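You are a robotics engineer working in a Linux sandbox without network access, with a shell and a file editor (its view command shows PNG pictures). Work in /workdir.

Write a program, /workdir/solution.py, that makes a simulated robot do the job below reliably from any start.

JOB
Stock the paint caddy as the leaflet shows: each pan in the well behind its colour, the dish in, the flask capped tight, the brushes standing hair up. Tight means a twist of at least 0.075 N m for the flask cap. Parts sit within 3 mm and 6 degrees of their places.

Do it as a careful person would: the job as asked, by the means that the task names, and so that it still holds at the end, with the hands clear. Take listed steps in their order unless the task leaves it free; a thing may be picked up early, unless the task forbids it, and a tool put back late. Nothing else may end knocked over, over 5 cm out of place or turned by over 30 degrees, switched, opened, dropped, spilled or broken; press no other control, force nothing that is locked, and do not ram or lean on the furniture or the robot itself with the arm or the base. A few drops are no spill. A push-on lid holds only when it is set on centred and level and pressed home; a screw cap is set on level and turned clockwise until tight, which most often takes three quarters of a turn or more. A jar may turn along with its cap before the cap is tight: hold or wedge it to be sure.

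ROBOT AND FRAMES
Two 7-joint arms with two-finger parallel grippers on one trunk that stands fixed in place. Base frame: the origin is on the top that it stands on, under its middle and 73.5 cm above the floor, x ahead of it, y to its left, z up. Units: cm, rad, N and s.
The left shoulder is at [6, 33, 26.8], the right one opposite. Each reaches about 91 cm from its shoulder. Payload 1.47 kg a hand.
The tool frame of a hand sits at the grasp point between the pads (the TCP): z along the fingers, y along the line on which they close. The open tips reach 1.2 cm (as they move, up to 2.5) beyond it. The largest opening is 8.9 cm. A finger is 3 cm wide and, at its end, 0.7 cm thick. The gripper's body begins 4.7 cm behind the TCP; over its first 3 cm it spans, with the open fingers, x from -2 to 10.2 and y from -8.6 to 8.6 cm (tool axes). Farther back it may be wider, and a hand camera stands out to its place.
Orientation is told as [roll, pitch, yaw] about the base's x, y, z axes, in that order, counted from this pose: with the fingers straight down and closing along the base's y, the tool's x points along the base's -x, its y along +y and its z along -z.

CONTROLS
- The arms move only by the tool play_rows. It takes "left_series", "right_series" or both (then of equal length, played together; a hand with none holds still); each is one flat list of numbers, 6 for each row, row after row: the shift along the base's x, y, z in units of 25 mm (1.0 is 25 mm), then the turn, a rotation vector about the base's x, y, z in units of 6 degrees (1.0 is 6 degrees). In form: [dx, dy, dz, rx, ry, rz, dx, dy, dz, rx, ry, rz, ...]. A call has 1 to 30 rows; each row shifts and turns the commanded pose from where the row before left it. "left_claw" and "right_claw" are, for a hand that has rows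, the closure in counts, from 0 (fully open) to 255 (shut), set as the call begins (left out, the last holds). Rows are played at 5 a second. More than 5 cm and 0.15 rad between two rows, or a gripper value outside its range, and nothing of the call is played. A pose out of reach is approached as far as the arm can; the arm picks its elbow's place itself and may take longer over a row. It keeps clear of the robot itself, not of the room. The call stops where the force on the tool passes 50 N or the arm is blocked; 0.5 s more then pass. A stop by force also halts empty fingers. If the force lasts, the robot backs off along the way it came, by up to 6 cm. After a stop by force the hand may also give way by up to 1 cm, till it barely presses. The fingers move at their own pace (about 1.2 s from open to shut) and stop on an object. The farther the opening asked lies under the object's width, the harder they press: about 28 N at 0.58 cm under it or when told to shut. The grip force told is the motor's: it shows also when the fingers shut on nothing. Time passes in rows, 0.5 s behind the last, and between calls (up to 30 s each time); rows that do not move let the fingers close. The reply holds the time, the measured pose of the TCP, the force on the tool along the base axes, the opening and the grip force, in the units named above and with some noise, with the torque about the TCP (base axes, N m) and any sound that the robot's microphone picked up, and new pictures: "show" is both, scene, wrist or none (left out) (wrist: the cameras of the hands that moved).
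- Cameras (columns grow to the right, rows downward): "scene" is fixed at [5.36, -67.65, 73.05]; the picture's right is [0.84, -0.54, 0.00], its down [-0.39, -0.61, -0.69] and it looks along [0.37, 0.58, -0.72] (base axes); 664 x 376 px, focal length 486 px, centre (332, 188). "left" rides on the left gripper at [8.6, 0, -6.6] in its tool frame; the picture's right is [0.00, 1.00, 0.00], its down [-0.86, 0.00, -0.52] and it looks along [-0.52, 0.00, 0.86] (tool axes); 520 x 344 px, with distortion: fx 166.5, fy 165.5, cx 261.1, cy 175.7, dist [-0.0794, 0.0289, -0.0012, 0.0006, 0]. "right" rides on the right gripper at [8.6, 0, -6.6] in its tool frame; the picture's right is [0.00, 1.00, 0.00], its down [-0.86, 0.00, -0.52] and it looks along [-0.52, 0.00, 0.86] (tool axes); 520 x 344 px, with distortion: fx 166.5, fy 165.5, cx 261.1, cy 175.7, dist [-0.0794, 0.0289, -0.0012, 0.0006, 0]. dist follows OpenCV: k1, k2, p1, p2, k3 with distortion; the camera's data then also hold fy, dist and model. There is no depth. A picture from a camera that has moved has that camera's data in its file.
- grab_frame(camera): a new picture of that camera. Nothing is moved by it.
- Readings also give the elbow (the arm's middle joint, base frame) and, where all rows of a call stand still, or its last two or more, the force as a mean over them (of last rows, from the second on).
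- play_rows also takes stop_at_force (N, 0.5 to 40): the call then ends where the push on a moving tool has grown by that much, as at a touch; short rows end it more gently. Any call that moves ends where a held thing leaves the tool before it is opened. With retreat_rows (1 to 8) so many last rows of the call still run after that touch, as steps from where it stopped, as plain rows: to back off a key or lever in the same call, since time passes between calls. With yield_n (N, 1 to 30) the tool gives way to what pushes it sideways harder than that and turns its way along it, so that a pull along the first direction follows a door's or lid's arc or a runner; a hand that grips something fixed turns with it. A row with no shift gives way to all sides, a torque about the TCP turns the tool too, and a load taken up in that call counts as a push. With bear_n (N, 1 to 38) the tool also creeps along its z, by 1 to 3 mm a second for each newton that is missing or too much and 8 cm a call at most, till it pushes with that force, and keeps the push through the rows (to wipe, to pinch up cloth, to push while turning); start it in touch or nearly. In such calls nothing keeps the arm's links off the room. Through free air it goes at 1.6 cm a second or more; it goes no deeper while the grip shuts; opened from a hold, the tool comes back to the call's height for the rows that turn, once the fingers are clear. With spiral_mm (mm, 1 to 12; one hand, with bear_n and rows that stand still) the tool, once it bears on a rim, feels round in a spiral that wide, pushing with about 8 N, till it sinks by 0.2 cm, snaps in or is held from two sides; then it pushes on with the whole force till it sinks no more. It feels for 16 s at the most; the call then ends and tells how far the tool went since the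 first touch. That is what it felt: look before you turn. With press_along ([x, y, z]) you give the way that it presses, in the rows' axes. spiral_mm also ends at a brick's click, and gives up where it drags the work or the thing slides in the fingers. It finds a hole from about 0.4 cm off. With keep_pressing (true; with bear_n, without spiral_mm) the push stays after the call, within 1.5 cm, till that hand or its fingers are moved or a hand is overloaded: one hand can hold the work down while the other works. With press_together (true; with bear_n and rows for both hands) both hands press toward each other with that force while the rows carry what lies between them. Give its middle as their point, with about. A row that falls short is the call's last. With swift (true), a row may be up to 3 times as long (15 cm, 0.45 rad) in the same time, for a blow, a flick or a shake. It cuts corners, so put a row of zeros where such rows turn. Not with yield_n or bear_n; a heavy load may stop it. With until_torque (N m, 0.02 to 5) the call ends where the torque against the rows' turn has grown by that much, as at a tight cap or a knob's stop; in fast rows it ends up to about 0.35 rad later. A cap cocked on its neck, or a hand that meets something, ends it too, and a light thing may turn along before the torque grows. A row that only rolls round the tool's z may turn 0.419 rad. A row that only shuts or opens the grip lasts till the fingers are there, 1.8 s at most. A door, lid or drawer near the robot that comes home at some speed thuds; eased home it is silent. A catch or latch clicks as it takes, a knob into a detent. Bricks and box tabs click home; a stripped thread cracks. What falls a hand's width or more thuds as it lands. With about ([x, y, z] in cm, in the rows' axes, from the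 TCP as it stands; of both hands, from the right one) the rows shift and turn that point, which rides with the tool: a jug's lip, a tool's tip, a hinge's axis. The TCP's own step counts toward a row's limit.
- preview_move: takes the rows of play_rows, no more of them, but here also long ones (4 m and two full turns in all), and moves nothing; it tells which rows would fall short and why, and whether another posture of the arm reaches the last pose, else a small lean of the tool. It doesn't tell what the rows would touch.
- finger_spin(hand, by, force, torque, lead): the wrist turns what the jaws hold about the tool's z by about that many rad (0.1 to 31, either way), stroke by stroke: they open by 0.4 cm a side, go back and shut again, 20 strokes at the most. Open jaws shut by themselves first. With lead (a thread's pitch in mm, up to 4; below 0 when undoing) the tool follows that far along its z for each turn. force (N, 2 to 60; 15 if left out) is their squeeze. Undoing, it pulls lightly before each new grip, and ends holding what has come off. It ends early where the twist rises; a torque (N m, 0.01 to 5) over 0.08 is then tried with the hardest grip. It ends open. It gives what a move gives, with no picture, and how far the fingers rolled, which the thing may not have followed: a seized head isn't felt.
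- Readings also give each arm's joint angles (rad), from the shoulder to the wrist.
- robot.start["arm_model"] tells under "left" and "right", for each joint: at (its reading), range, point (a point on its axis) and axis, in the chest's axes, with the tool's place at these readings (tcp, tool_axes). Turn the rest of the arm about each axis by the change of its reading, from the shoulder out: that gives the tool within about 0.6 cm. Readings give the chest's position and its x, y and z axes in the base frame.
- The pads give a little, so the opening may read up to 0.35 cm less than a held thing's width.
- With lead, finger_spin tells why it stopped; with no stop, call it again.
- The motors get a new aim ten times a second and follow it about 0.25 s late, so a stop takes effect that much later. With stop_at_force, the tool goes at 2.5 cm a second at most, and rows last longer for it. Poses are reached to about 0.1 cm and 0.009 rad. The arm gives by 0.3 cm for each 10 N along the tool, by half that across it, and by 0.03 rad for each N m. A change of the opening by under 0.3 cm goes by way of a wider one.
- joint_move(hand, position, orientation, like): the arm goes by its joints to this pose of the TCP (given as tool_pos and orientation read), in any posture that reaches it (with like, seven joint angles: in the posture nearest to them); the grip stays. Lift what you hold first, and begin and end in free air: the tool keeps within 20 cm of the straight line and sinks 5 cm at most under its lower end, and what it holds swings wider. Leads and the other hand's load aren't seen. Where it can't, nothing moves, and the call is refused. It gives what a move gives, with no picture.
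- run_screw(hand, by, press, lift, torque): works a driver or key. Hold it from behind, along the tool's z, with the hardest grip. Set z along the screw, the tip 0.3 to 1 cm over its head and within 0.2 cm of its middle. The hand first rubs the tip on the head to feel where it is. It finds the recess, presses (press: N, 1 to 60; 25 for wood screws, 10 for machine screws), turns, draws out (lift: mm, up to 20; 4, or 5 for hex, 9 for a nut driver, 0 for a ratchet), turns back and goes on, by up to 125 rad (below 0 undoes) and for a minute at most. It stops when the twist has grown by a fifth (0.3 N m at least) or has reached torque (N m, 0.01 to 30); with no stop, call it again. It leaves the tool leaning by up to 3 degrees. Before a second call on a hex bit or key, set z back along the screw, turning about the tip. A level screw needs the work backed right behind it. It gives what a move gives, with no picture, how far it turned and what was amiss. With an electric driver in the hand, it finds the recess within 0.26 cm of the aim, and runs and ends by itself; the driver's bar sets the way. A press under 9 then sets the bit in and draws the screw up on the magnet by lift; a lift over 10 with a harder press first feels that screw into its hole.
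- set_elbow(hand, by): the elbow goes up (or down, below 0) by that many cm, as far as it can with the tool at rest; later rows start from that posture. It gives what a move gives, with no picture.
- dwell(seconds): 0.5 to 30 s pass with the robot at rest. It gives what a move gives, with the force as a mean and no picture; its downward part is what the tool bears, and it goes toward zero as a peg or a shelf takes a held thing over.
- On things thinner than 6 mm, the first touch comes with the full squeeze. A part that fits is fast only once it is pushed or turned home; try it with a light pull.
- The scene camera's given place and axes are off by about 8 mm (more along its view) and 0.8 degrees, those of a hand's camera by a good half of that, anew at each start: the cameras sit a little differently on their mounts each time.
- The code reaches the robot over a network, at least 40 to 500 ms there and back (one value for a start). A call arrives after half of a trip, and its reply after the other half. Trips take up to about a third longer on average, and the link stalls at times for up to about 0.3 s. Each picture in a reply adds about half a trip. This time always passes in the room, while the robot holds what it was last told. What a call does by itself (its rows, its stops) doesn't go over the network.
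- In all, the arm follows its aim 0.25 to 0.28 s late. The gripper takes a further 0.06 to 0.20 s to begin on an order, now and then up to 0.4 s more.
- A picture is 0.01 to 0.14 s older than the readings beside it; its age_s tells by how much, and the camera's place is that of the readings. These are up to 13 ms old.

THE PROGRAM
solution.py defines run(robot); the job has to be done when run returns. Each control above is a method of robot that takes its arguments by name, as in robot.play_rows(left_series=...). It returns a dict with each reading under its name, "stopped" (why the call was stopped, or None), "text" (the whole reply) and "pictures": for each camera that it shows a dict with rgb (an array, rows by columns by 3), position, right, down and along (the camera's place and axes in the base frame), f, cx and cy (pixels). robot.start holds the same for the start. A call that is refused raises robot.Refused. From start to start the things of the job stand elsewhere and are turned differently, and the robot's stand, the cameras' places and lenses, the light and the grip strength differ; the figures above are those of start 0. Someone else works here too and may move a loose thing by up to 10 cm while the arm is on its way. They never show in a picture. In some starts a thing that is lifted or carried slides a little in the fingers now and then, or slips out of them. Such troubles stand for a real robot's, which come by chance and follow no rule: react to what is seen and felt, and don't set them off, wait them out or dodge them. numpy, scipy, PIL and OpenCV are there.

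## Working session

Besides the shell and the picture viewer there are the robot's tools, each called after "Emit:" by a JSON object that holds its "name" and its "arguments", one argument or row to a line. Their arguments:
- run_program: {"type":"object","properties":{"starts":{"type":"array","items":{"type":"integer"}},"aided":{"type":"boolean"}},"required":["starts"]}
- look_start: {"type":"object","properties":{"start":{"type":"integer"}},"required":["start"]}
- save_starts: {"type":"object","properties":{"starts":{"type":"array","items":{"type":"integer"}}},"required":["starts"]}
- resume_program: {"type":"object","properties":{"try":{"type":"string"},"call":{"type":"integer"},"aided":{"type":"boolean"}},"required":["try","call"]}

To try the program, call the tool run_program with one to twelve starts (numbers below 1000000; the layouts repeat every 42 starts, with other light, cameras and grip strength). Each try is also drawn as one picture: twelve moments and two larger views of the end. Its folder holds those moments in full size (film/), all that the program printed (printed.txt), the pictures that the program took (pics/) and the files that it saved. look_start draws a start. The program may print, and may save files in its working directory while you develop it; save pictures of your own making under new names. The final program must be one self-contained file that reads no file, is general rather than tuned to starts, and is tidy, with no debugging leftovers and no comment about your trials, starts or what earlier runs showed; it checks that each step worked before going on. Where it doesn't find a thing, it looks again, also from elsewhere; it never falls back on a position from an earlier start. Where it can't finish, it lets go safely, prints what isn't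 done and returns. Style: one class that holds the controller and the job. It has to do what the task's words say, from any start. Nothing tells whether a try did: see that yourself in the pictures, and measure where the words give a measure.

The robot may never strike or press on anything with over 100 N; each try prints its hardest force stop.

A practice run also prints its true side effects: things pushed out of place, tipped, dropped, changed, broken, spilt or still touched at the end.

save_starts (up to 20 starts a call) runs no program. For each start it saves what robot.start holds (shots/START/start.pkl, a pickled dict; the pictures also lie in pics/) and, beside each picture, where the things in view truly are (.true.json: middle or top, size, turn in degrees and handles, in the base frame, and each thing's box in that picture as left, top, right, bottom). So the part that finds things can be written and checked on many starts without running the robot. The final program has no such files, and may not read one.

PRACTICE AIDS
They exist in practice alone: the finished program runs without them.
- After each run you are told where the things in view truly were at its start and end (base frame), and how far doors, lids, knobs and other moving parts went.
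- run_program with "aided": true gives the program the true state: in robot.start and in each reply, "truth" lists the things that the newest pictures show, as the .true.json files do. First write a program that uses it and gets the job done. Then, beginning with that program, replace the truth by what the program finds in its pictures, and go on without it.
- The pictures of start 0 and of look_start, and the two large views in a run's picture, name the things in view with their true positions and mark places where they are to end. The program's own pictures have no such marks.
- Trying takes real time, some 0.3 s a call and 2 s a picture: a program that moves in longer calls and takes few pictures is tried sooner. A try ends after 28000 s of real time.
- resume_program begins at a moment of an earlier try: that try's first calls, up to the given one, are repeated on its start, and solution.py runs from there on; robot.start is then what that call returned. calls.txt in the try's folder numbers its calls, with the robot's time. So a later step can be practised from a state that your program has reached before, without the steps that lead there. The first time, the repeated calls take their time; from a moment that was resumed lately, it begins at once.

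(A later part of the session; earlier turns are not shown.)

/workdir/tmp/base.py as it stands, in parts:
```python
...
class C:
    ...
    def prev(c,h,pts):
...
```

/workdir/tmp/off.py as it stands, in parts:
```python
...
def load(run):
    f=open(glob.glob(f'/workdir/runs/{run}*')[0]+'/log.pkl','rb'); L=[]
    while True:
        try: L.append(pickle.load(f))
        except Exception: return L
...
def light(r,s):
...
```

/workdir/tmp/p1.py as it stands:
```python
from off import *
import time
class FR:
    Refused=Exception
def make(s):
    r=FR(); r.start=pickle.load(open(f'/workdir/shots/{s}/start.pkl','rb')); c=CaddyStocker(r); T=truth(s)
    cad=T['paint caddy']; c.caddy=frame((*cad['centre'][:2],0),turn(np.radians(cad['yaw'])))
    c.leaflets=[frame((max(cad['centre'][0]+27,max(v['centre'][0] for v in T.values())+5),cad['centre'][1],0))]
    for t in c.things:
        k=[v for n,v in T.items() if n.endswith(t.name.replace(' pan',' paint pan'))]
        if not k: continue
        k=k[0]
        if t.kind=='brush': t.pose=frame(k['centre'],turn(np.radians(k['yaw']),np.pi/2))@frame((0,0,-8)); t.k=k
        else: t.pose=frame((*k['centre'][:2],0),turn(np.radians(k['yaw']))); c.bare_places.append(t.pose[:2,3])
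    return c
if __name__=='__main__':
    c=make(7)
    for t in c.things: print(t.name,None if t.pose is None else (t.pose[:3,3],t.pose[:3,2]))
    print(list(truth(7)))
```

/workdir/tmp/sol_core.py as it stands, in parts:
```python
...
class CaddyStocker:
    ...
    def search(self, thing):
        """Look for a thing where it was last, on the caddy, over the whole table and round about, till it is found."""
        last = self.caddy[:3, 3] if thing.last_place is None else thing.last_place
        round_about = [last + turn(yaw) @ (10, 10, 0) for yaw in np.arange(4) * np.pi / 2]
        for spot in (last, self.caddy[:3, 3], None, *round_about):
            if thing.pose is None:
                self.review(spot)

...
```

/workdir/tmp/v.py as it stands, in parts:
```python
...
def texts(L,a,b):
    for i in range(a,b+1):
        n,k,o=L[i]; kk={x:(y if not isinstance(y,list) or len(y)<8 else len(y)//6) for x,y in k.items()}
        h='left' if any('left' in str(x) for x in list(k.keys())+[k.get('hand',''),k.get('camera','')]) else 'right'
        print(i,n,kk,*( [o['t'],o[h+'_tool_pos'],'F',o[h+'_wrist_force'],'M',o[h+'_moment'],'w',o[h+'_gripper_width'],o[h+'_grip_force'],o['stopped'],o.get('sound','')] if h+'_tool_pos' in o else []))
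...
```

```bash
cd /workdir/tmp; python3 - <<'EOF'
from v import *
for s,a,b in ((54,216,228),(50,139,151)):
    L,E,m,G=light('018',s); texts(L,a,b)
    print(L[0][2]['arm_model']['right']['point'][0])
EOF
cat p2.py; cat p2a.txt p2b.txt | cut -c1-260 | head -70
```

```text
216 play_rows {'right_series': 2} 390.3 [20.74, -28.2, 8.95] F [-0.5, 0.0, 0.7] M [0.01, 0.03, 0.02] w 2.82 0.1 None 
217 grab_frame {'camera': 'right'}
218 play_rows {'right_series': 4} 398.2 [28.65, -25.77, 10.77] F [-0.4, 0.7, -0.2] M [0.02, -0.01, -0.01] w 2.82 0.0 None 
219 play_rows {'right_series': 2, 'right_claw': 94} 400.0 [28.66, -25.75, 10.77] F [-0.4, 0.0, -0.5] M [0.0, 0.0, 0.0] w 5.63 0.0 None 
220 joint_move {'hand': 'right', 'position': [15.855385433934527, -54.87312998518702, 11.0], 'orientation': [0.0, -0.5, 2.048322722034781], 'like': [-1.1307579365053715, -0.16112007155366181, 0.0, 2.570156301294462, -0.019181616019483642, 1.2324009660894049, -0.0267087998995712]} 402.6 [15.83, -54.88, 10.99] F [0.5, -0.1, 0.1] M [0.0, -0.02, 0.0] w 5.63 0.0 None 
221 play_rows {'right_series': 4, 'stop_at_force': 10} 408.2 [11.18, -43.99, 11.09] F [-0.5, -1.0, 0.6] M [-0.01, -0.01, 0.02] w 5.63 0.1 None 
222 play_rows {'right_series': 2, 'stop_at_force': 10} 410.9 [10.88, -44.05, 6.18] F [-0.7, 0.0, 0.4] M [-0.01, 0.01, 0.02] w 5.63 0.0 None 
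223 grab_frame {'camera': 'right'}
224 play_rows {'right_series': 2, 'stop_at_force': 6} 413.6 [10.17, -42.69, 3.26] F [-0.2, 0.8, 0.5] M [-0.01, -0.04, 0.0] w 5.63 0.2 None 
225 play_rows {'right_series': 2, 'right_claw': 255} 416.2 [10.34, -43.04, 3.66] F [1.4, -1.7, 13.7] M [0.03, 0.04, 0.0] w 0.0 21.1 None 
226 play_rows {'right_series': 2, 'right_claw': 94} 419.1 [10.32, -43.0, 3.71] F [-0.5, -0.3, 0.5] M [0.0, 0.0, -0.02] w 5.58 0.1 None 
227 play_rows {'right_series': 2} 420.3 [10.85, -44.05, 6.18] F [0.4, 0.4, -0.7] M [0.04, 0.03, -0.02] w 5.58 0.1 None 
228 play_rows {'right_series': 6} 422.3 [15.58, -55.03, 11.1] F [-0.2, -1.0, 0.9] M [0.01, -0.02, -0.01] w 5.58 0.0 None 
[6.0, -33.0, 0.0]
139 play_rows {'right_series': 2} 230.9 [29.2, -9.4, 8.91] F [-0.6, 0.2, 0.5] M [-0.01, -0.04, -0.01] w 4.01 0.2 None 
140 grab_frame {'camera': 'right'}
141 play_rows {'right_series': 2} 237.5 [29.21, -9.42, 11.0] F [-0.3, 0.2, 0.4] M [0.02, -0.01, 0.0] w 4.01 0.1 None 
142 play_rows {'right_series': 2, 'right_claw': 94} 238.9 [29.22, -9.42, 11.0] F [-0.4, -0.1, -0.4] M [0.03, 0.01, 0.01] w 5.59 0.0 None 
143 joint_move {'hand': 'right', 'position': [22.23684187002138, -50.67384978118578, 11.0], 'orientation': [0.0, -0.5, 2.353745272558591], 'like': [-0.8155672442500388, -0.16137160354822622, 0.0, 2.569611581271894, -0.014050537104223146, 1.2331452662417066, -0.01955623576656418]} 241.5 [22.22, -50.69, 11.03] F [0.1, 0.4, 0.0] M [0.01, 0.02, 0.0] w 5.59 0.0 None 
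144 play_rows {'right_series': 5, 'stop_at_force': 10} 247.0 [14.01, -41.79, 10.95] F [0.5, 0.2, 0.4] M [-0.02, 0.01, 0.02] w 5.59 0.0 None 
145 play_rows {'right_series': 2, 'stop_at_force': 10} 249.6 [13.97, -41.74, 6.13] F [0.2, -0.2, -0.1] M [-0.03, 0.0, 0.02] w 5.59 0.0 None 
146 grab_frame {'camera': 'right'}
147 play_rows {'right_series': 2, 'stop_at_force': 6} 251.9 [12.86, -40.54, 3.19] F [-0.4, 1.2, -0.5] M [-0.01, -0.01, -0.01] w 5.59 0.1 None 
148 play_rows {'right_series': 2, 'right_claw': 255} 253.8 [13.18, -40.84, 3.72] F [-0.4, 0.1, 0.5] M [0.02, 0.0, -0.02] w 0.01 17.5 stopped in row 2 (right hand): the force on the tool passed its limit at 50 N (the readings are from after the stop); the commanded pose is now the measured one 
149 play_rows {'right_series': 2, 'right_claw': 94} 255.6 [13.26, -40.86, 3.75] F [-0.4, -0.5, -0.1] M [0.0, -0.02, -0.01] w 5.61 0.2 None 
150 play_rows {'right_series': 2} 256.7 [14.48, -42.05, 6.87] F [-0.4, 0.0, 0.4] M [0.01, 0.03, -0.01] w 5.61 0.0 None 
151 play_rows {'right_series': 6} 258.5 [22.29, -50.56, 10.97] F [-0.8, 0.2, 0.7] M [-0.01, -0.01, 0.01] w 5.61 0.0 None 
[6.0, -33.0, 0.0]
from p1 import *
def sim(s,verbose=False):
    c=make(s); red=c.things[-1]
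    if red.pose is not None:
        for t,d,r in ((c.things[-3],3.5,.2),(c.things[-2],-3.5,.1)):
            side=unit(np.cross(UP,red.pose[:3,2])); t.pose=frame(red.pose[:3,2]*0+side*d+UP*r)@red.pose
    out=[]; t0=time.time()
    for t in c.things:
        if t.pose is None: 
            if t.kind!='cap': out.append(t.name+' unknown')
            t.pose=c.caddy@t.seat; continue
        for k in range(3):
            t1=time.time(); w=c.plan(t)
            if w is None: out.append('!!!! %s NO PLAN r=%.1f'%(t.name,length(t.pose[:2,3]-c.arms['right'].base))); break
            h,g,place=w; hold=inverse(tool_frame(g.stance))@g.squared; cost,goal,st=c.best_setting(h,t,g,hold,place)
            p0=upright_posture(c.arms[h],g.stance)[1]; p1=upright_posture(c.arms[h],st)[1]
            dep=apply(t.pose,g.anchor)[2]-apply(tool_frame(g.stance),hand_shape(round(g.width,1)).corners)[:,2].min()
            if verbose or place is not None or min(p0,p1)<.08 or (t.kind!='brush' and (abs(g.stance[3])>.55 or h=='left' or g.width==2)) or (t.kind=='brush' and (h=='right' or g.stance[3]!=-.5)) or time.time()-t1>4:
                out.append('%s %s%s r%.1f>%.1f p%.2f>%.2f w%.1f o%.1f d%.2f play %.2f %.2f %.0fs'%(t.name,h[0],'' if place is None else ' STAGE',c.polar(h,g.stance)[0],c.polar(h,st)[0],g.stance[3],st[3],g.width,g.opening,dep,p0,p1,time.time()-t1))
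            t.pose=goal
            if place is None: t.pose=c.caddy@t.seat; break
    print(s,'%.0fs'%(time.time()-t0),*out,sep='\n    ',flush=True)
if __name__=='__main__':
    a=sys.argv[1:]; v=a[0]=='v'
    for s in a[v:]: sim(int(s),v)
8
    14s
    blue pan r r16.6>26.9 p-0.30>-0.30 w2.0 o3.4 d0.01 play 0.12 0.42 1s
    orange pan r STAGE r10.2>34.5 p-0.50>-0.50 w2.0 o5.6 d0.57 play 0.07 0.92 4s
    grey pan r r14.8>25.7 p0.62>0.62 w3.2 o4.6 d0.03 play 0.11 0.13 2s
12
    20s
    blue pan r r18.2>20.2 p-0.30>-0.30 w3.2 o4.6 d0.01 play 0.09 0.07 1s
    red pan r r40.3>22.6 p0.00>0.00 w3.2 o4.6 d0.00 play 0.32 0.06 0s
    black pan r r32.5>14.7 p-0.30>-0.30 w2.0 o3.4 d0.01 play 0.65 0.07 3s
    grey pan r STAGE r10.4>36.1 p-0.50>-0.50 w2.0 o5.6 d0.57 play 0.08 0.95 4s
    teal pan r r16.9>21.6 p-0.30>-0.30 w3.2 o4.6 d0.01 play 0.07 0.24 1s
    flask r r37.3>23.0 p0.00>0.00 w3.4 o4.8 d0.95 play 0.34 0.08 0s
15
    29s
    orange pan r STAGE r10.8>31.2 p-0.50>-0.50 w2.0 o5.0 d0.27 play 0.09 0.80 5s
    grey pan r r15.9>31.9 p-0.50>-0.50 w3.2 o4.6 d0.02 play 0.01 0.81 8s
    teal pan r STAGE r11.7>26.7 p-0.50>-0.50 w2.0 o3.4 d0.27 play 0.12 0.63 10s
32
    30s
    blue pan r r11.3>26.5 p-0.50>-0.50 w2.0 o3.4 d0.02 play 0.10 0.52 3s
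    black pan r r28.4>22.7 p0.00>0.00 w3.2 o4.6 d0.00 play 0.24 0.07 1s
    grey pan r STAGE r12.4>29.7 p-0.50>-0.50 w2.0 o3.4 d0.27 play 0.14 0.74 15s
    beige pan r r18.1>30.7 p-0.50>-0.50 w3.2 o4.6 d0.02 play 0.07 0.77 3s
    flask r r40.2>22.6 p0.00>0.00 w3.4 o4.8 d0.95 play 0.37 0.07 0s
    blue brush l r27.5>48.3 p-0.30>1.27 w0.9 o2.3 d0.96 play 0.45 0.22 1s
    red brush l r29.5>44.3 p-0.30>1.27 w0.7 o2.1 d0.96 play 0.51 0.20 0s
1
    16s
    orange pan r STAGE r10.2>40.5 p-0.50>-0.50 w2.0 o5.0 d0.57 play 0.07 0.92 5s
    black brush l r25.8>38.4 p-0.30>1.27 w1.1 o2.5 d0.96 play 0.31 0.30 1s
    blue brush l r19.6>43.0 p-0.30>1.27 w0.9 o2.3 d0.96 play 0.13 0.33 1s
    red brush l r22.6>48.7 p-0.30>1.27 w0.7 o2.1 d0.96 play 0.22 0.41 1s
38
    19s
    blue pan r r16.7>35.0 p-0.30>-0.30 w3.2 o4.6 d0.01 play 0.06 0.67 1s
    orange pan r STAGE r10.7>35.2 p-0.50>-0.50 w2.0 o5.0 d0.57 play 0.08 0.94 6s
    teal pan r r15.4>41.8 p0.75>0.75 w3.2 o4.6 d0.03 play 0.18 0.30 4s
    black brush l r26.2>46.1 p-0.30>1.27 w1.1 o2.5 d0.96 play 0.31 0.29 1s
28
    23s
    orange pan r STAGE r10.9>28.2 p-0.50>-0.50 w2.0 o3.4 d0.27 play 0.09 0.69 5s
    beige pan l r44.2>36.6 p-0.30>-0.30 w3.2 o4.6 d0.01 play 0.80 0.74 8s
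    black brush l r34.8>46.2 p-0.30>1.27 w1.1 o2.5 d0.96 play 0.46 0.14 1s
    blue brush l r27.8>42.3 p-0.30>1.27 w0.9 o2.3 d0.96 play 0.33 0.29 1s
    red brush l r31.3>38.0 p-0.30>1.27 w0.7 o2.1 d0.96 play 0.44 0.25 1s
9
    31s
    blue pan r r19.6>33.7 p-0.50>-0.50 w2.0 o4.2 d0.02 play 0.25 0.71 4s
    orange pan r STAGE r10.9>27.8 p-0.50>-0.50 w2.0 o5.0 d0.27 play 0.09 0.67 8s
    grey pan r r16.1>34.4 p-0.30>-0.30 w3.2 o4.6 d0.01 play 0.06 0.73 1s
    teal pan r r15.0>45.3 p-0.50>-0.50 w3.2 o5.4 d0.02 play 0.07 1.07 11s
20
    12s
    blue pan unknown
    black pan r r27.7>23.0 p0.00>0.00 w3.2 o3.9 d0.00 play 0.23 0.08 1s
    black brush l r31.8>54.6 p-0.30>1.27 w1.1 o2.5 d0.96 play 0.55 0.19 1s
    blue brush l r25.7>50.2 p-0.30>1.27 w0.9 o2.3 d0.96 play 0.36 0.36 2s
4
    20s
    blue pan r r12.7>29.5 p-0.30>-0.30 w2.0 o3.4 d0.01 play -0.02 0.54 9s
    blue brush l r31.8>46.3 p-0.30>1.27 w0.9 o2.3 d0.96 play 0.56 0.25 1s
17
    18s
    blue pan r r16.6>35.7 p0.30>0.30 w3.2 o4.6 d0.01 play 0.08 0.18 1s
    orange pan r STAGE r11.5>38.7 p-0.50>-0.50 w2.0 o3.4 d0.27 play 0.10 1.00 8s
    grey pan unknown
    beige pan r r22.8>38.7 p0.00>0.00 w3.2 o4.6 d0.00 play 0.06 0.38 1s
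    blue brush l r22.9>39.6 p-0.30>1.27 w0.9 o2.3 d0.96 play 0.26 0.22 1s
    red brush l r25.6>34.9 p-0.30>1.27 w0.7 o2.1 d0.96 play 0.34 0.19 1s
```

```bash
cd /workdir; cat tmp/x_prev.py; for r in 007_start5 008_start5 009_start5 012_start2 013_start2 014_start2 017_start57; do echo == $r; grep -c preview runs/$r/calls.txt; done; python3 - <<'EOF'
import pickle
s=pickle.load(open('/workdir/shots/0/start.pkl','rb')); m=s['arm_model']['right']
for k,v in m.items(): print(k,v)
EOF
```

```text
def run(robot):
    import pickle,re
    c=CaddyStocker(robot); out=[]
    def rows(hand,stances):
        poses=[c.arms[hand].aim]+[tool_frame(s) for s in stances]
        return np.ravel([np.r_[(b-a)[:3,3]/2.5,np.degrees(spin_of(b[:3,:3]@a[:3,:3].T))/6] for a,b in zip(poses,poses[1:])]).tolist()
    c.park('left'); first=True
    RS=np.arange(15,6.9,-0.3)
    for bearing,opening in ((0.6,3.4),(-0.9,3.4),(0.0,3.4),(0.6,8.8)):
        for yaw in np.arange(0.0,6.3,0.5236) if bearing==0.6 else (0.5,1.57,2.4,3.14,3.9,4.7,5.8):
            c.travel('right',c.from_polar('right',(30,bearing,16,0,np.clip(yaw,0.3,5.98))),opening)
            line=[]
            for pitch in (-0.9,-0.7,-0.5,-0.3,-0.15,0,0.15,0.3,0.5,0.75,1.07):
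                z=0.3+tip_reach(2.0)*np.cos(pitch)+1.5*abs(np.sin(pitch))
                st=[c.from_polar('right',(26,bearing,10,pitch,yaw))]+[c.from_polar('right',(r,bearing,z,pitch,yaw)) for r in RS]
                rep=robot.preview_move(right_series=rows('right',st))
                if first: print({k:(v if k not in('pictures','truth') else 0) for k,v in rep.items()}); first=False
                out.append((bearing,opening,yaw,pitch,z,{k:v for k,v in rep.items() if k not in('pictures','truth')}))
    pickle.dump((RS,out),open('prev.pkl','wb'))
    print(('.'*99+'\n')*16)
== 007_start5
15
== 008_start5
206
== 009_start5
96
== 012_start2
9
== 013_start2
9
== 014_start2
9
== 017_start57
440
at [-1.04964, -0.5236, 0.68365, 2.15827, 0.3255, 1.41284, 2.65342]
range [[-3.05433, 3.05433], [-2.02458, 2.05949], [-3.05433, 3.05433], [-0.05236, 3.15905], [-3.05433, 3.05433], [-1.65806, 3.10669], [-3.05433, 3.05433]]
point [[6.0, -33.0, 0.0], [6.0, -33.0, 0.0], [-1.29, -20.3, 25.38], [3.34, -21.7, 27.41], [35.39, -35.92, 29.28], [35.39, -35.92, 29.28], [42.1, -39.49, 19.58]]
axis [[0.0, 0.0, 1.0], [0.8672, 0.4979, 0.0], [-0.2489, 0.4336, 0.866], [0.4, 0.8604, -0.3158], [0.8722, -0.4632, -0.1573], [0.4691, 0.8832, 0.0], [0.0, 0.0, -1.0]]
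slides [False, False, False, False, False, False, False]
tcp [42.1, -39.49, 4.6]
tool_axes [[-1.0, 0.0, 0.0], [0.0, 1.0, 0.0], [0.0, 0.0, -1.0]]
```

```bash
cd /workdir/tmp; python3 - <<'EOF'
import pickle,re,numpy as np,collections
RS,out=pickle.load(open('../runs/017_start57/prev.pkl','rb'))
print(out[70][:5],out[70][5]); print(); print(out[66][5]['text'][:900])
print(collections.Counter(re.sub(r'[-\d.]+','#',x) for o in out for x in re.split(r'[;\n]',o[5]['text'])).most_common(20))
EOF
```

```text
(0.6, 3.4, np.float64(3.1415999999999995), -0.15, np.float64(2.9951859364522644)) {'stopped': None, 'text': "right hand would fall short: row 7, 8, 9, 10, 11, 12, 13, 14, 15, 16, 17, 18, 19, 20, 21, 22, 23, 24, 25, 26, 27, 28 (row 7: the arm would meet the robot's body; short by 0.6 cm and 0.0 rad; no clear posture reaches the last pose from here)", 'right hand would fall short': "row 7, 8, 9, 10, 11, 12, 13, 14, 15, 16, 17, 18, 19, 20, 21, 22, 23, 24, 25, 26, 27, 28 (row 7: the arm would meet the robot's body; short by 0.6 cm and 0.0 rad; no clear posture reaches the last pose from here)"}

right hand would fall short: row 19, 20, 21, 22, 23, 24, 25, 26, 27, 28 (row 19: the arm would meet the robot's body; short by 0.5 cm and 0.0 rad; no clear posture reaches the last pose from here)
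[(' short by # cm and # rad', 440), (' no clear posture reaches the last pose from here)', 440), ('right hand would fall short: row #, #, #, #, #, #, #, #, #, #, #, #, #, #, #, #, #, #, #, #, #, #, #, #, #, #, # (row #: joint # at its end (# is at the shoulder)', 106), ("right hand would fall short: row #, #, #, #, #, #, #, #, #, #, #, #, #, #, #, #, #, #, #, #, #, #, #, #, #, #, # (row #: the arm would meet the robot's body", 77), ('right hand would fall short: row #, #, #, #, #, #, #, #, #, #, #, #, #, #, #, #, #, #, #, #, #, #, #, #, #, #, #, # (row #: joint # at its end (# is at the shoulder)', 53), ('right hand would fall short: row #, #, #, #, #, #, #, #, #, #, #, #, #, #, #, #, #, #, #, #, #, #, #, #, #, #, # (row #: joint #, # at its end (# is at the shoulder)', 21), ("right hand would fall short: row #, #, #, #, #, #, #, #, #, #, #, #, # (row #: the arm would meet the robot's body", 19), ("right hand would fall short: row #, #, #, #, #, #, #, #, #, #, #, #, #, #, #, #, #, #, #, #, #, #, #, # (row #: the arm would meet the robot's body", 14), ("right hand would fall short: row #, #, #, #, #, #, #, #, #, #, #, # (row #: the arm would meet the robot's body", 13), ("right hand would fall short: row #, #, #, #, #, #, #, #, #, #, #, #, #, #, #, #, #, #, #, #, #, #, #, #, # (row #: the arm would meet the robot's body", 11), ("right hand would fall short: row #, #, #, #, #, #, #, #, #, #, # (row #: the arm would meet the robot's body", 10), ("right hand would fall short: row #, #, #, #, #, #, #, #, #, #, #, #, #, #, #, #, #, #, #, # (row #: the arm would meet the robot's body", 10), ("right hand would fall short: row #, #, #, #, #, #, #, #, #, #, #, #, #, #, #, #, #, #, #, #, #, #, # (row #: the arm would meet the robot's body", 10), ("right hand would fall short: row #,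 #, #, #, #, #, #, #, #, #, #, #, #, #, #, #, # (row #: the arm would meet the robot's body", 8), ("right hand would fall short: row #, #, #, #, #, #, #, #, #, # (row #: the arm would meet the robot's body", 8), ("right hand would fall short: row #, #, #, #, #, #, #, #, #, #, #, #, #, #, #, #, #, #, #, #, #, # (row #: the arm would meet the robot's body", 8), ("right hand would fall short: row #, #, #, #, #, #, #, #, #, #, #, #, #, #, #, #, #, #, #, #, # (row #: the arm would meet the robot's body", 8), ("right hand would fall short: row #, #, #, #, #, #, #, #, # (row #: the arm would meet the robot's body", 8), ("right hand would fall short: row #, #, #, #, #, #, #, #, #, #, #, #, #, #, # (row #: the arm would meet the robot's body", 8), ("right hand would fall short: row #, #, #, #, #, #, #, #, #, #, #, #, #, # (row #: the arm would meet the robot's body", 7)]
```

```bash
cd /workdir/tmp; python3 - <<'EOF'
import pickle,re,numpy as np,collections,itertools
RS,out=pickle.load(open('../runs/017_start57/prev.pkl','rb'))
print('pitch      '+' '.join('%11.2f'%p for p in (-0.9,-0.7,-0.5,-0.3,-0.15,0,0.15,0.3,0.5,0.75,1.07)))
for k,g in itertools.groupby(out,lambda o:o[:3]):
    line=[]
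    for o in g:
        t=o[5]['text']; m=re.search(r'\(row (\d+): (.*?);.*short by ([\d.]+)',t); n=int(m[1]); why='B' if 'body' in m[2] else 'j'+''.join(re.findall(r'\d',m[2].split(' at')[0])) if 'joint' in m[2] else m[2][:6]
        line.append('%4.1f %-3s%3s'%(RS[n-2] if n>1 else 26,why,m[3] if float(m[3])<10 else ''))
    print('%4.1f %3.1f %3.1f'%k,' '.join('%11s'%x for x in line))
EOF
```

```text
pitch            -0.90       -0.70       -0.50       -0.30       -0.15        0.00        0.15        0.30        0.50        0.75        1.07
 0.6 3.4 0.0 26.0 j4 4.0 26.0 j4 3.2 26.0 j4 2.2 26.0 B  0.3 15.0 B  9.8 15.0 B  6.0 15.0 B  2.2 14.4 B  0.4 12.0 B  0.4  9.9 B  0.3 10.2 B  0.6
 0.6 3.4 0.5 26.0 j4 3.4 26.0 j4 2.7 26.0 j4 1.6 15.0 B      15.0 j4 9.4 15.0 j4 6.2 15.0 j472.0 13.5 B  0.6 11.7 B  0.6 10.5 B  0.3 10.8 B  0.5
 0.6 3.4 1.0 15.0 B  1.2 15.0 j243.7 15.0 j4 6.4 15.0 B  6.5 15.0 j244.6 15.0 j4 3.0 15.0 j4 1.1 13.2 j470.4 10.8 B  0.4 10.8 B  0.5 11.1 B  0.5
 0.6 3.4 1.6 14.1 B  0.4 14.4 B  0.3 15.0 B  1.8 15.0 B  1.8 15.0 B  3.4 15.0 j4 3.0 15.0 j4 2.4 15.0 j4 1.0 14.1 B  0.3 13.2 B  0.6 12.6 B  0.5
 0.6 3.4 2.1 10.8 B  0.6 10.8 B  0.6 11.7 B  0.5 12.6 B  0.3 15.0 j4 1.1 15.0 j4 3.0 15.0 j4 4.5 15.0 j4 5.6 15.0 j4 6.1 15.0 B  3.3 15.0 B  2.1
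 0.6 3.4 2.6 10.8 B  0.4 10.5 B  0.5 10.5 B  0.3 10.2 B  0.5 13.8 j4 0.5 15.0 j4 3.0 15.0 j4 6.1 15.0 B      15.0 j4     26.0 B  2.2 26.0 j4 3.2
 0.6 3.4 3.1  9.9 B  0.5  9.6 B  0.5  9.3 B  0.6  9.6 B  0.6 13.5 B  0.6 15.0 j4 3.0 15.0 j246.7 15.0 j4     26.0 j4 1.1 26.0 j4 2.8 26.0 j4 4.5
 0.6 3.4 3.7 10.5 B  0.5 10.2 B  0.5  9.9 B  0.6 10.5 B  0.4 14.1 B  0.4 15.0 j4 3.0 15.0 j4 6.3 15.0 j4 9.3 26.0 j4 1.6 26.0 j4 1.9 26.0 j4 3.2
 0.6 3.4 4.2 10.8 B  0.6 10.8 B  0.4 10.5 B  0.6 12.6 B  0.3 15.0 B  2.1 15.0 j4 3.0 15.0 j244.6 15.0 B  6.4 15.0 j4 6.4 15.0 B  1.8 15.0 B  1.7
 0.6 3.4 4.7 12.9 B  0.6 13.5 B  0.5 14.1 B  0.3 15.0 j4 1.1 15.0 j4 2.4 15.0 j4 3.0 15.0 B  3.3 15.0 B  1.7 15.0 B  1.6 14.1 B  0.6 13.8 B  0.5
 0.6 3.4 5.2 15.0 B  1.1 15.0 B  5.4 15.0 B  7.5 15.0 j4 5.4 15.0 j4 4.5 15.0 j4 3.0 15.0 j4 1.0 12.3 B  0.6 11.7 B  0.5 10.8 B  0.6 10.8 B  0.5
 0.6 3.4 5.8 26.0 j4 2.5 26.0 j4 1.6 15.0 j4     15.0 B      15.0 B  7.6 15.0 j242.4 13.5 j4 0.6 12.9 j470.5 11.4 B  0.3 10.5 B  0.6 11.1 B  0.5
 0.6 3.4 6.3 26.0 j4 3.3 26.0 j4 2.4 26.0 j4 1.1 15.0 j4     15.0 j246.8 15.0 B  4.5 15.0 B  1.9 14.4 B  0.5 12.0 B  0.4  9.9 B  0.3 10.2 B  0.6
-0.9 3.4 0.5 26.0 j4 3.4 26.0 j4 2.7 26.0 j4 1.6 15.0 B      15.0 j4 9.7 15.0 j4 6.1 15.0 j471.6 13.2 B  0.4 11.7 B  0.4 10.2 B  0.4 10.8 B  0.3
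-0.9 3.4 1.6 12.6 B  0.3 12.9 B  0.5 13.2 B  0.6 15.0 j4 1.1 15.0 B  3.2 15.0 j4 2.3 15.0 j4 2.0 15.0 j4 1.1 14.1 B  0.5 14.1 B  0.3 13.8 B  0.3
-0.9 3.4 2.4 10.2 B  0.5  9.9 B  0.6  9.9 B  0.4 10.8 B  0.5 14.4 B  0.4 15.0 j4 2.3 15.0 j4 5.4 15.0 j4 7.6 15.0 j4     15.0 j4     15.0 B     
-0.9 3.4 3.1  9.6 B  0.4  9.3 B  0.4  9.0 B  0.5  9.6 B  0.5 13.2 j4 0.5 15.0 j4 2.3 15.0 j246.6 15.0 j4     26.0 j4 1.0 26.0 j4 2.6 26.0 j4 4.4
-0.9 3.4 3.9 10.5 B  0.4 10.2 B  0.5 10.2 B  0.5 11.4 B  0.4 14.4 B  0.4 15.0 j4 2.3 15.0 j245.4 15.0 j4 8.0 15.0 j4     15.0 B      15.0 B     
-0.9 3.4 4.7 13.8 B  0.4 14.1 B  0.3 14.1 B  0.4 15.0 j4 1.1 15.0 j4 2.0 15.0 j4 2.3 15.0 B  3.2 15.0 j4 1.1 13.5 B  0.4 12.9 B  0.5 12.0 B  0.4
-0.9 3.4 5.8 26.0 j4 2.5 26.0 j4 1.6 26.0 j4 1.6 15.0 j4 9.7 15.0 j4 6.2 15.0 j4 2.3 15.0 B  0.5 13.8 B  0.6 12.0 B  0.6  9.6 B  0.4 10.2 B  0.6
 0.0 3.4 0.5 26.0 j4 3.4 26.0 j4 2.7 26.0 j4 1.7 15.0 B      15.0 j4 9.5 15.0 j4 6.1 15.0 j471.9 13.8 B  0.5 12.3 B  0.3 10.8 B  0.4 11.4 B  0.4
 0.0 3.4 1.6 14.1 B  0.3 14.4 B  0.4 15.0 B  1.5 15.0 j4 1.1 15.0 B  3.2 15.0 j4 3.3 15.0 j4 2.2 15.0 B  2.5 15.0 B  0.4 14.1 B  0.5 13.8 B  0.3
 0.0 3.4 2.4 11.1 B  0.5 10.8 B  0.6 10.8 B  0.4 11.1 B  0.3 14.4 B  0.4 15.0 j4 3.3 15.0 j4 5.4 15.0 j4 7.7 15.0 j4     26.0 B  0.4 15.0 B     
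 0.0 3.4 3.1  9.9 B  0.5  9.6 B  0.5  9.6 B  0.3  9.9 B  0.4 13.5 B  0.5 15.0 j4 3.3 15.0 j246.6 15.0 j4     26.0 j4 1.1 26.0 j4 2.8 26.0 j4 3.8
 0.0 3.4 3.9 11.1 B  0.5 10.8 B  0.6 10.8 B  0.5 11.1 B  0.6 14.4 B  0.3 15.0 j242.4 15.0 j245.4 15.0 j4 8.0 15.0 j4     15.0 B      15.0 B     
 0.0 3.4 4.7 13.8 B  0.5 14.1 B  0.5 14.7 B  0.4 15.0 j4 0.8 15.0 j4 2.2 15.0 j4 3.3 15.0 B  3.2 15.0 j4 1.1 15.0 B  1.7 14.4 B  0.3 13.8 B  0.4
 0.0 3.4 5.8 26.0 j4 2.6 26.0 j4 1.6 26.0 j4 1.7 15.0 j4 9.5 15.0 j4 6.2 15.0 j4 3.3 15.0 B  0.7 13.8 B  0.4 12.0 B  0.5 10.8 B  0.4 11.4 B  0.3
 0.6 8.8 0.0 26.0 j4 4.0 26.0 j4 3.2 26.0 j4 2.2 26.0 B  0.3 15.0 B  9.8 15.0 B  6.3 15.0 B  2.2 14.4 B  0.5 12.0 B  0.4  9.3 B  0.5  8.7 B  0.4
 0.6 8.8 0.5 26.0 j4 3.4 26.0 j4 2.7 26.0 j4 1.6 15.0 B      15.0 j4 9.4 15.0 j4 6.2 15.0 j472.0 13.5 B  0.5 11.7 B  0.6 10.5 B  0.4 10.5 B  0.3
 0.6 8.8 1.0 15.0 B  4.1 15.0 j243.7 15.0 j4 6.4 15.0 B  6.5 15.0 j244.6 15.0 j4 3.0 15.0 j4 1.1 13.2 j470.5 12.6 B  0.5 12.9 B  0.4 12.9 B  0.3
 0.6 8.8 1.6 15.0 B  0.8 15.0 B  1.3 15.0 B  1.8 15.0 B  1.8 15.0 B  3.4 15.0 j4 3.0 15.0 j4 2.4 15.0 B  2.7 15.0 B  0.9 14.1 B  0.6 13.5 B  0.5
 0.6 8.8 2.1 12.9 B  0.7 12.9 B  0.6 12.9 B  0.5 13.2 B  0.3 15.0 j4 1.1 15.0 j4 3.0 15.0 j4 4.5 15.0 j4 5.4 15.0 j4 6.1 15.0 B  4.0 15.0 B  4.2
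 0.6 8.8 2.6 11.4 B  0.5 11.4 B  0.5 11.4 B  0.4 11.1 B  0.5 13.8 j4 0.5 15.0 j4 3.0 15.0 j4 6.3 15.0 B      15.0 j4     26.0 B  2.2 26.0 j4 3.2
 0.6 8.8 3.1  8.7 B  0.4  8.7 B  0.5  8.4 B  0.6  9.6 B  0.6 13.5 B  0.6 15.0 j4 3.0 15.0 j246.6 15.0 j4     26.0 j4 1.1 26.0 j4 2.8 26.0 j4 4.5
 0.6 8.8 3.7 10.5 B  0.4 10.5 B  0.4 10.2 B  0.4 10.5 B  0.4 14.1 B  0.4 15.0 j4 3.0 15.0 j4 6.3 15.0 j4 9.4 26.0 j4 1.6 26.0 j4 1.9 26.0 j4 3.2
 0.6 8.8 4.2 12.9 B  0.4 12.9 B  0.3 12.6 B  0.5 12.6 B  0.6 15.0 j4 1.0 15.0 j4 3.0 15.0 j244.6 15.0 B  6.4 15.0 j4 6.4 15.0 B  3.2 15.0 B  4.6
 0.6 8.8 4.7 13.8 B  0.6 15.0 B  0.6 15.0 B  1.0 15.0 B  2.7 15.0 j4 2.4 15.0 j4 3.0 15.0 B  3.3 15.0 B  1.8 15.0 B  1.6 15.0 B  1.2 14.7 B  0.5
 0.6 8.8 5.2 15.0 B  3.8 15.0 B  4.1 15.0 B  7.5 15.0 j4 5.4 15.0 j4 4.5 15.0 j4 3.0 15.0 j4 1.0 13.2 B  0.3 13.2 B  0.3 13.2 B  0.3 13.2 B  0.3
 0.6 8.8 5.8 26.0 B  2.7 26.0 j4 1.5 15.0 j4     15.0 B      15.0 B  7.6 15.0 j242.4 13.5 j4 0.6 12.9 j470.5 11.4 B  0.4 11.7 B  0.3 11.4 B  0.4
 0.6 8.8 6.3 26.0 j4 3.3 26.0 j4 2.4 26.0 j4 1.1 15.0 j4     15.0 j246.8 15.0 B  4.5 15.0 B  1.9 14.4 B  0.5 12.0 B  0.4  9.3 B  0.3  8.7 B  0.4
```

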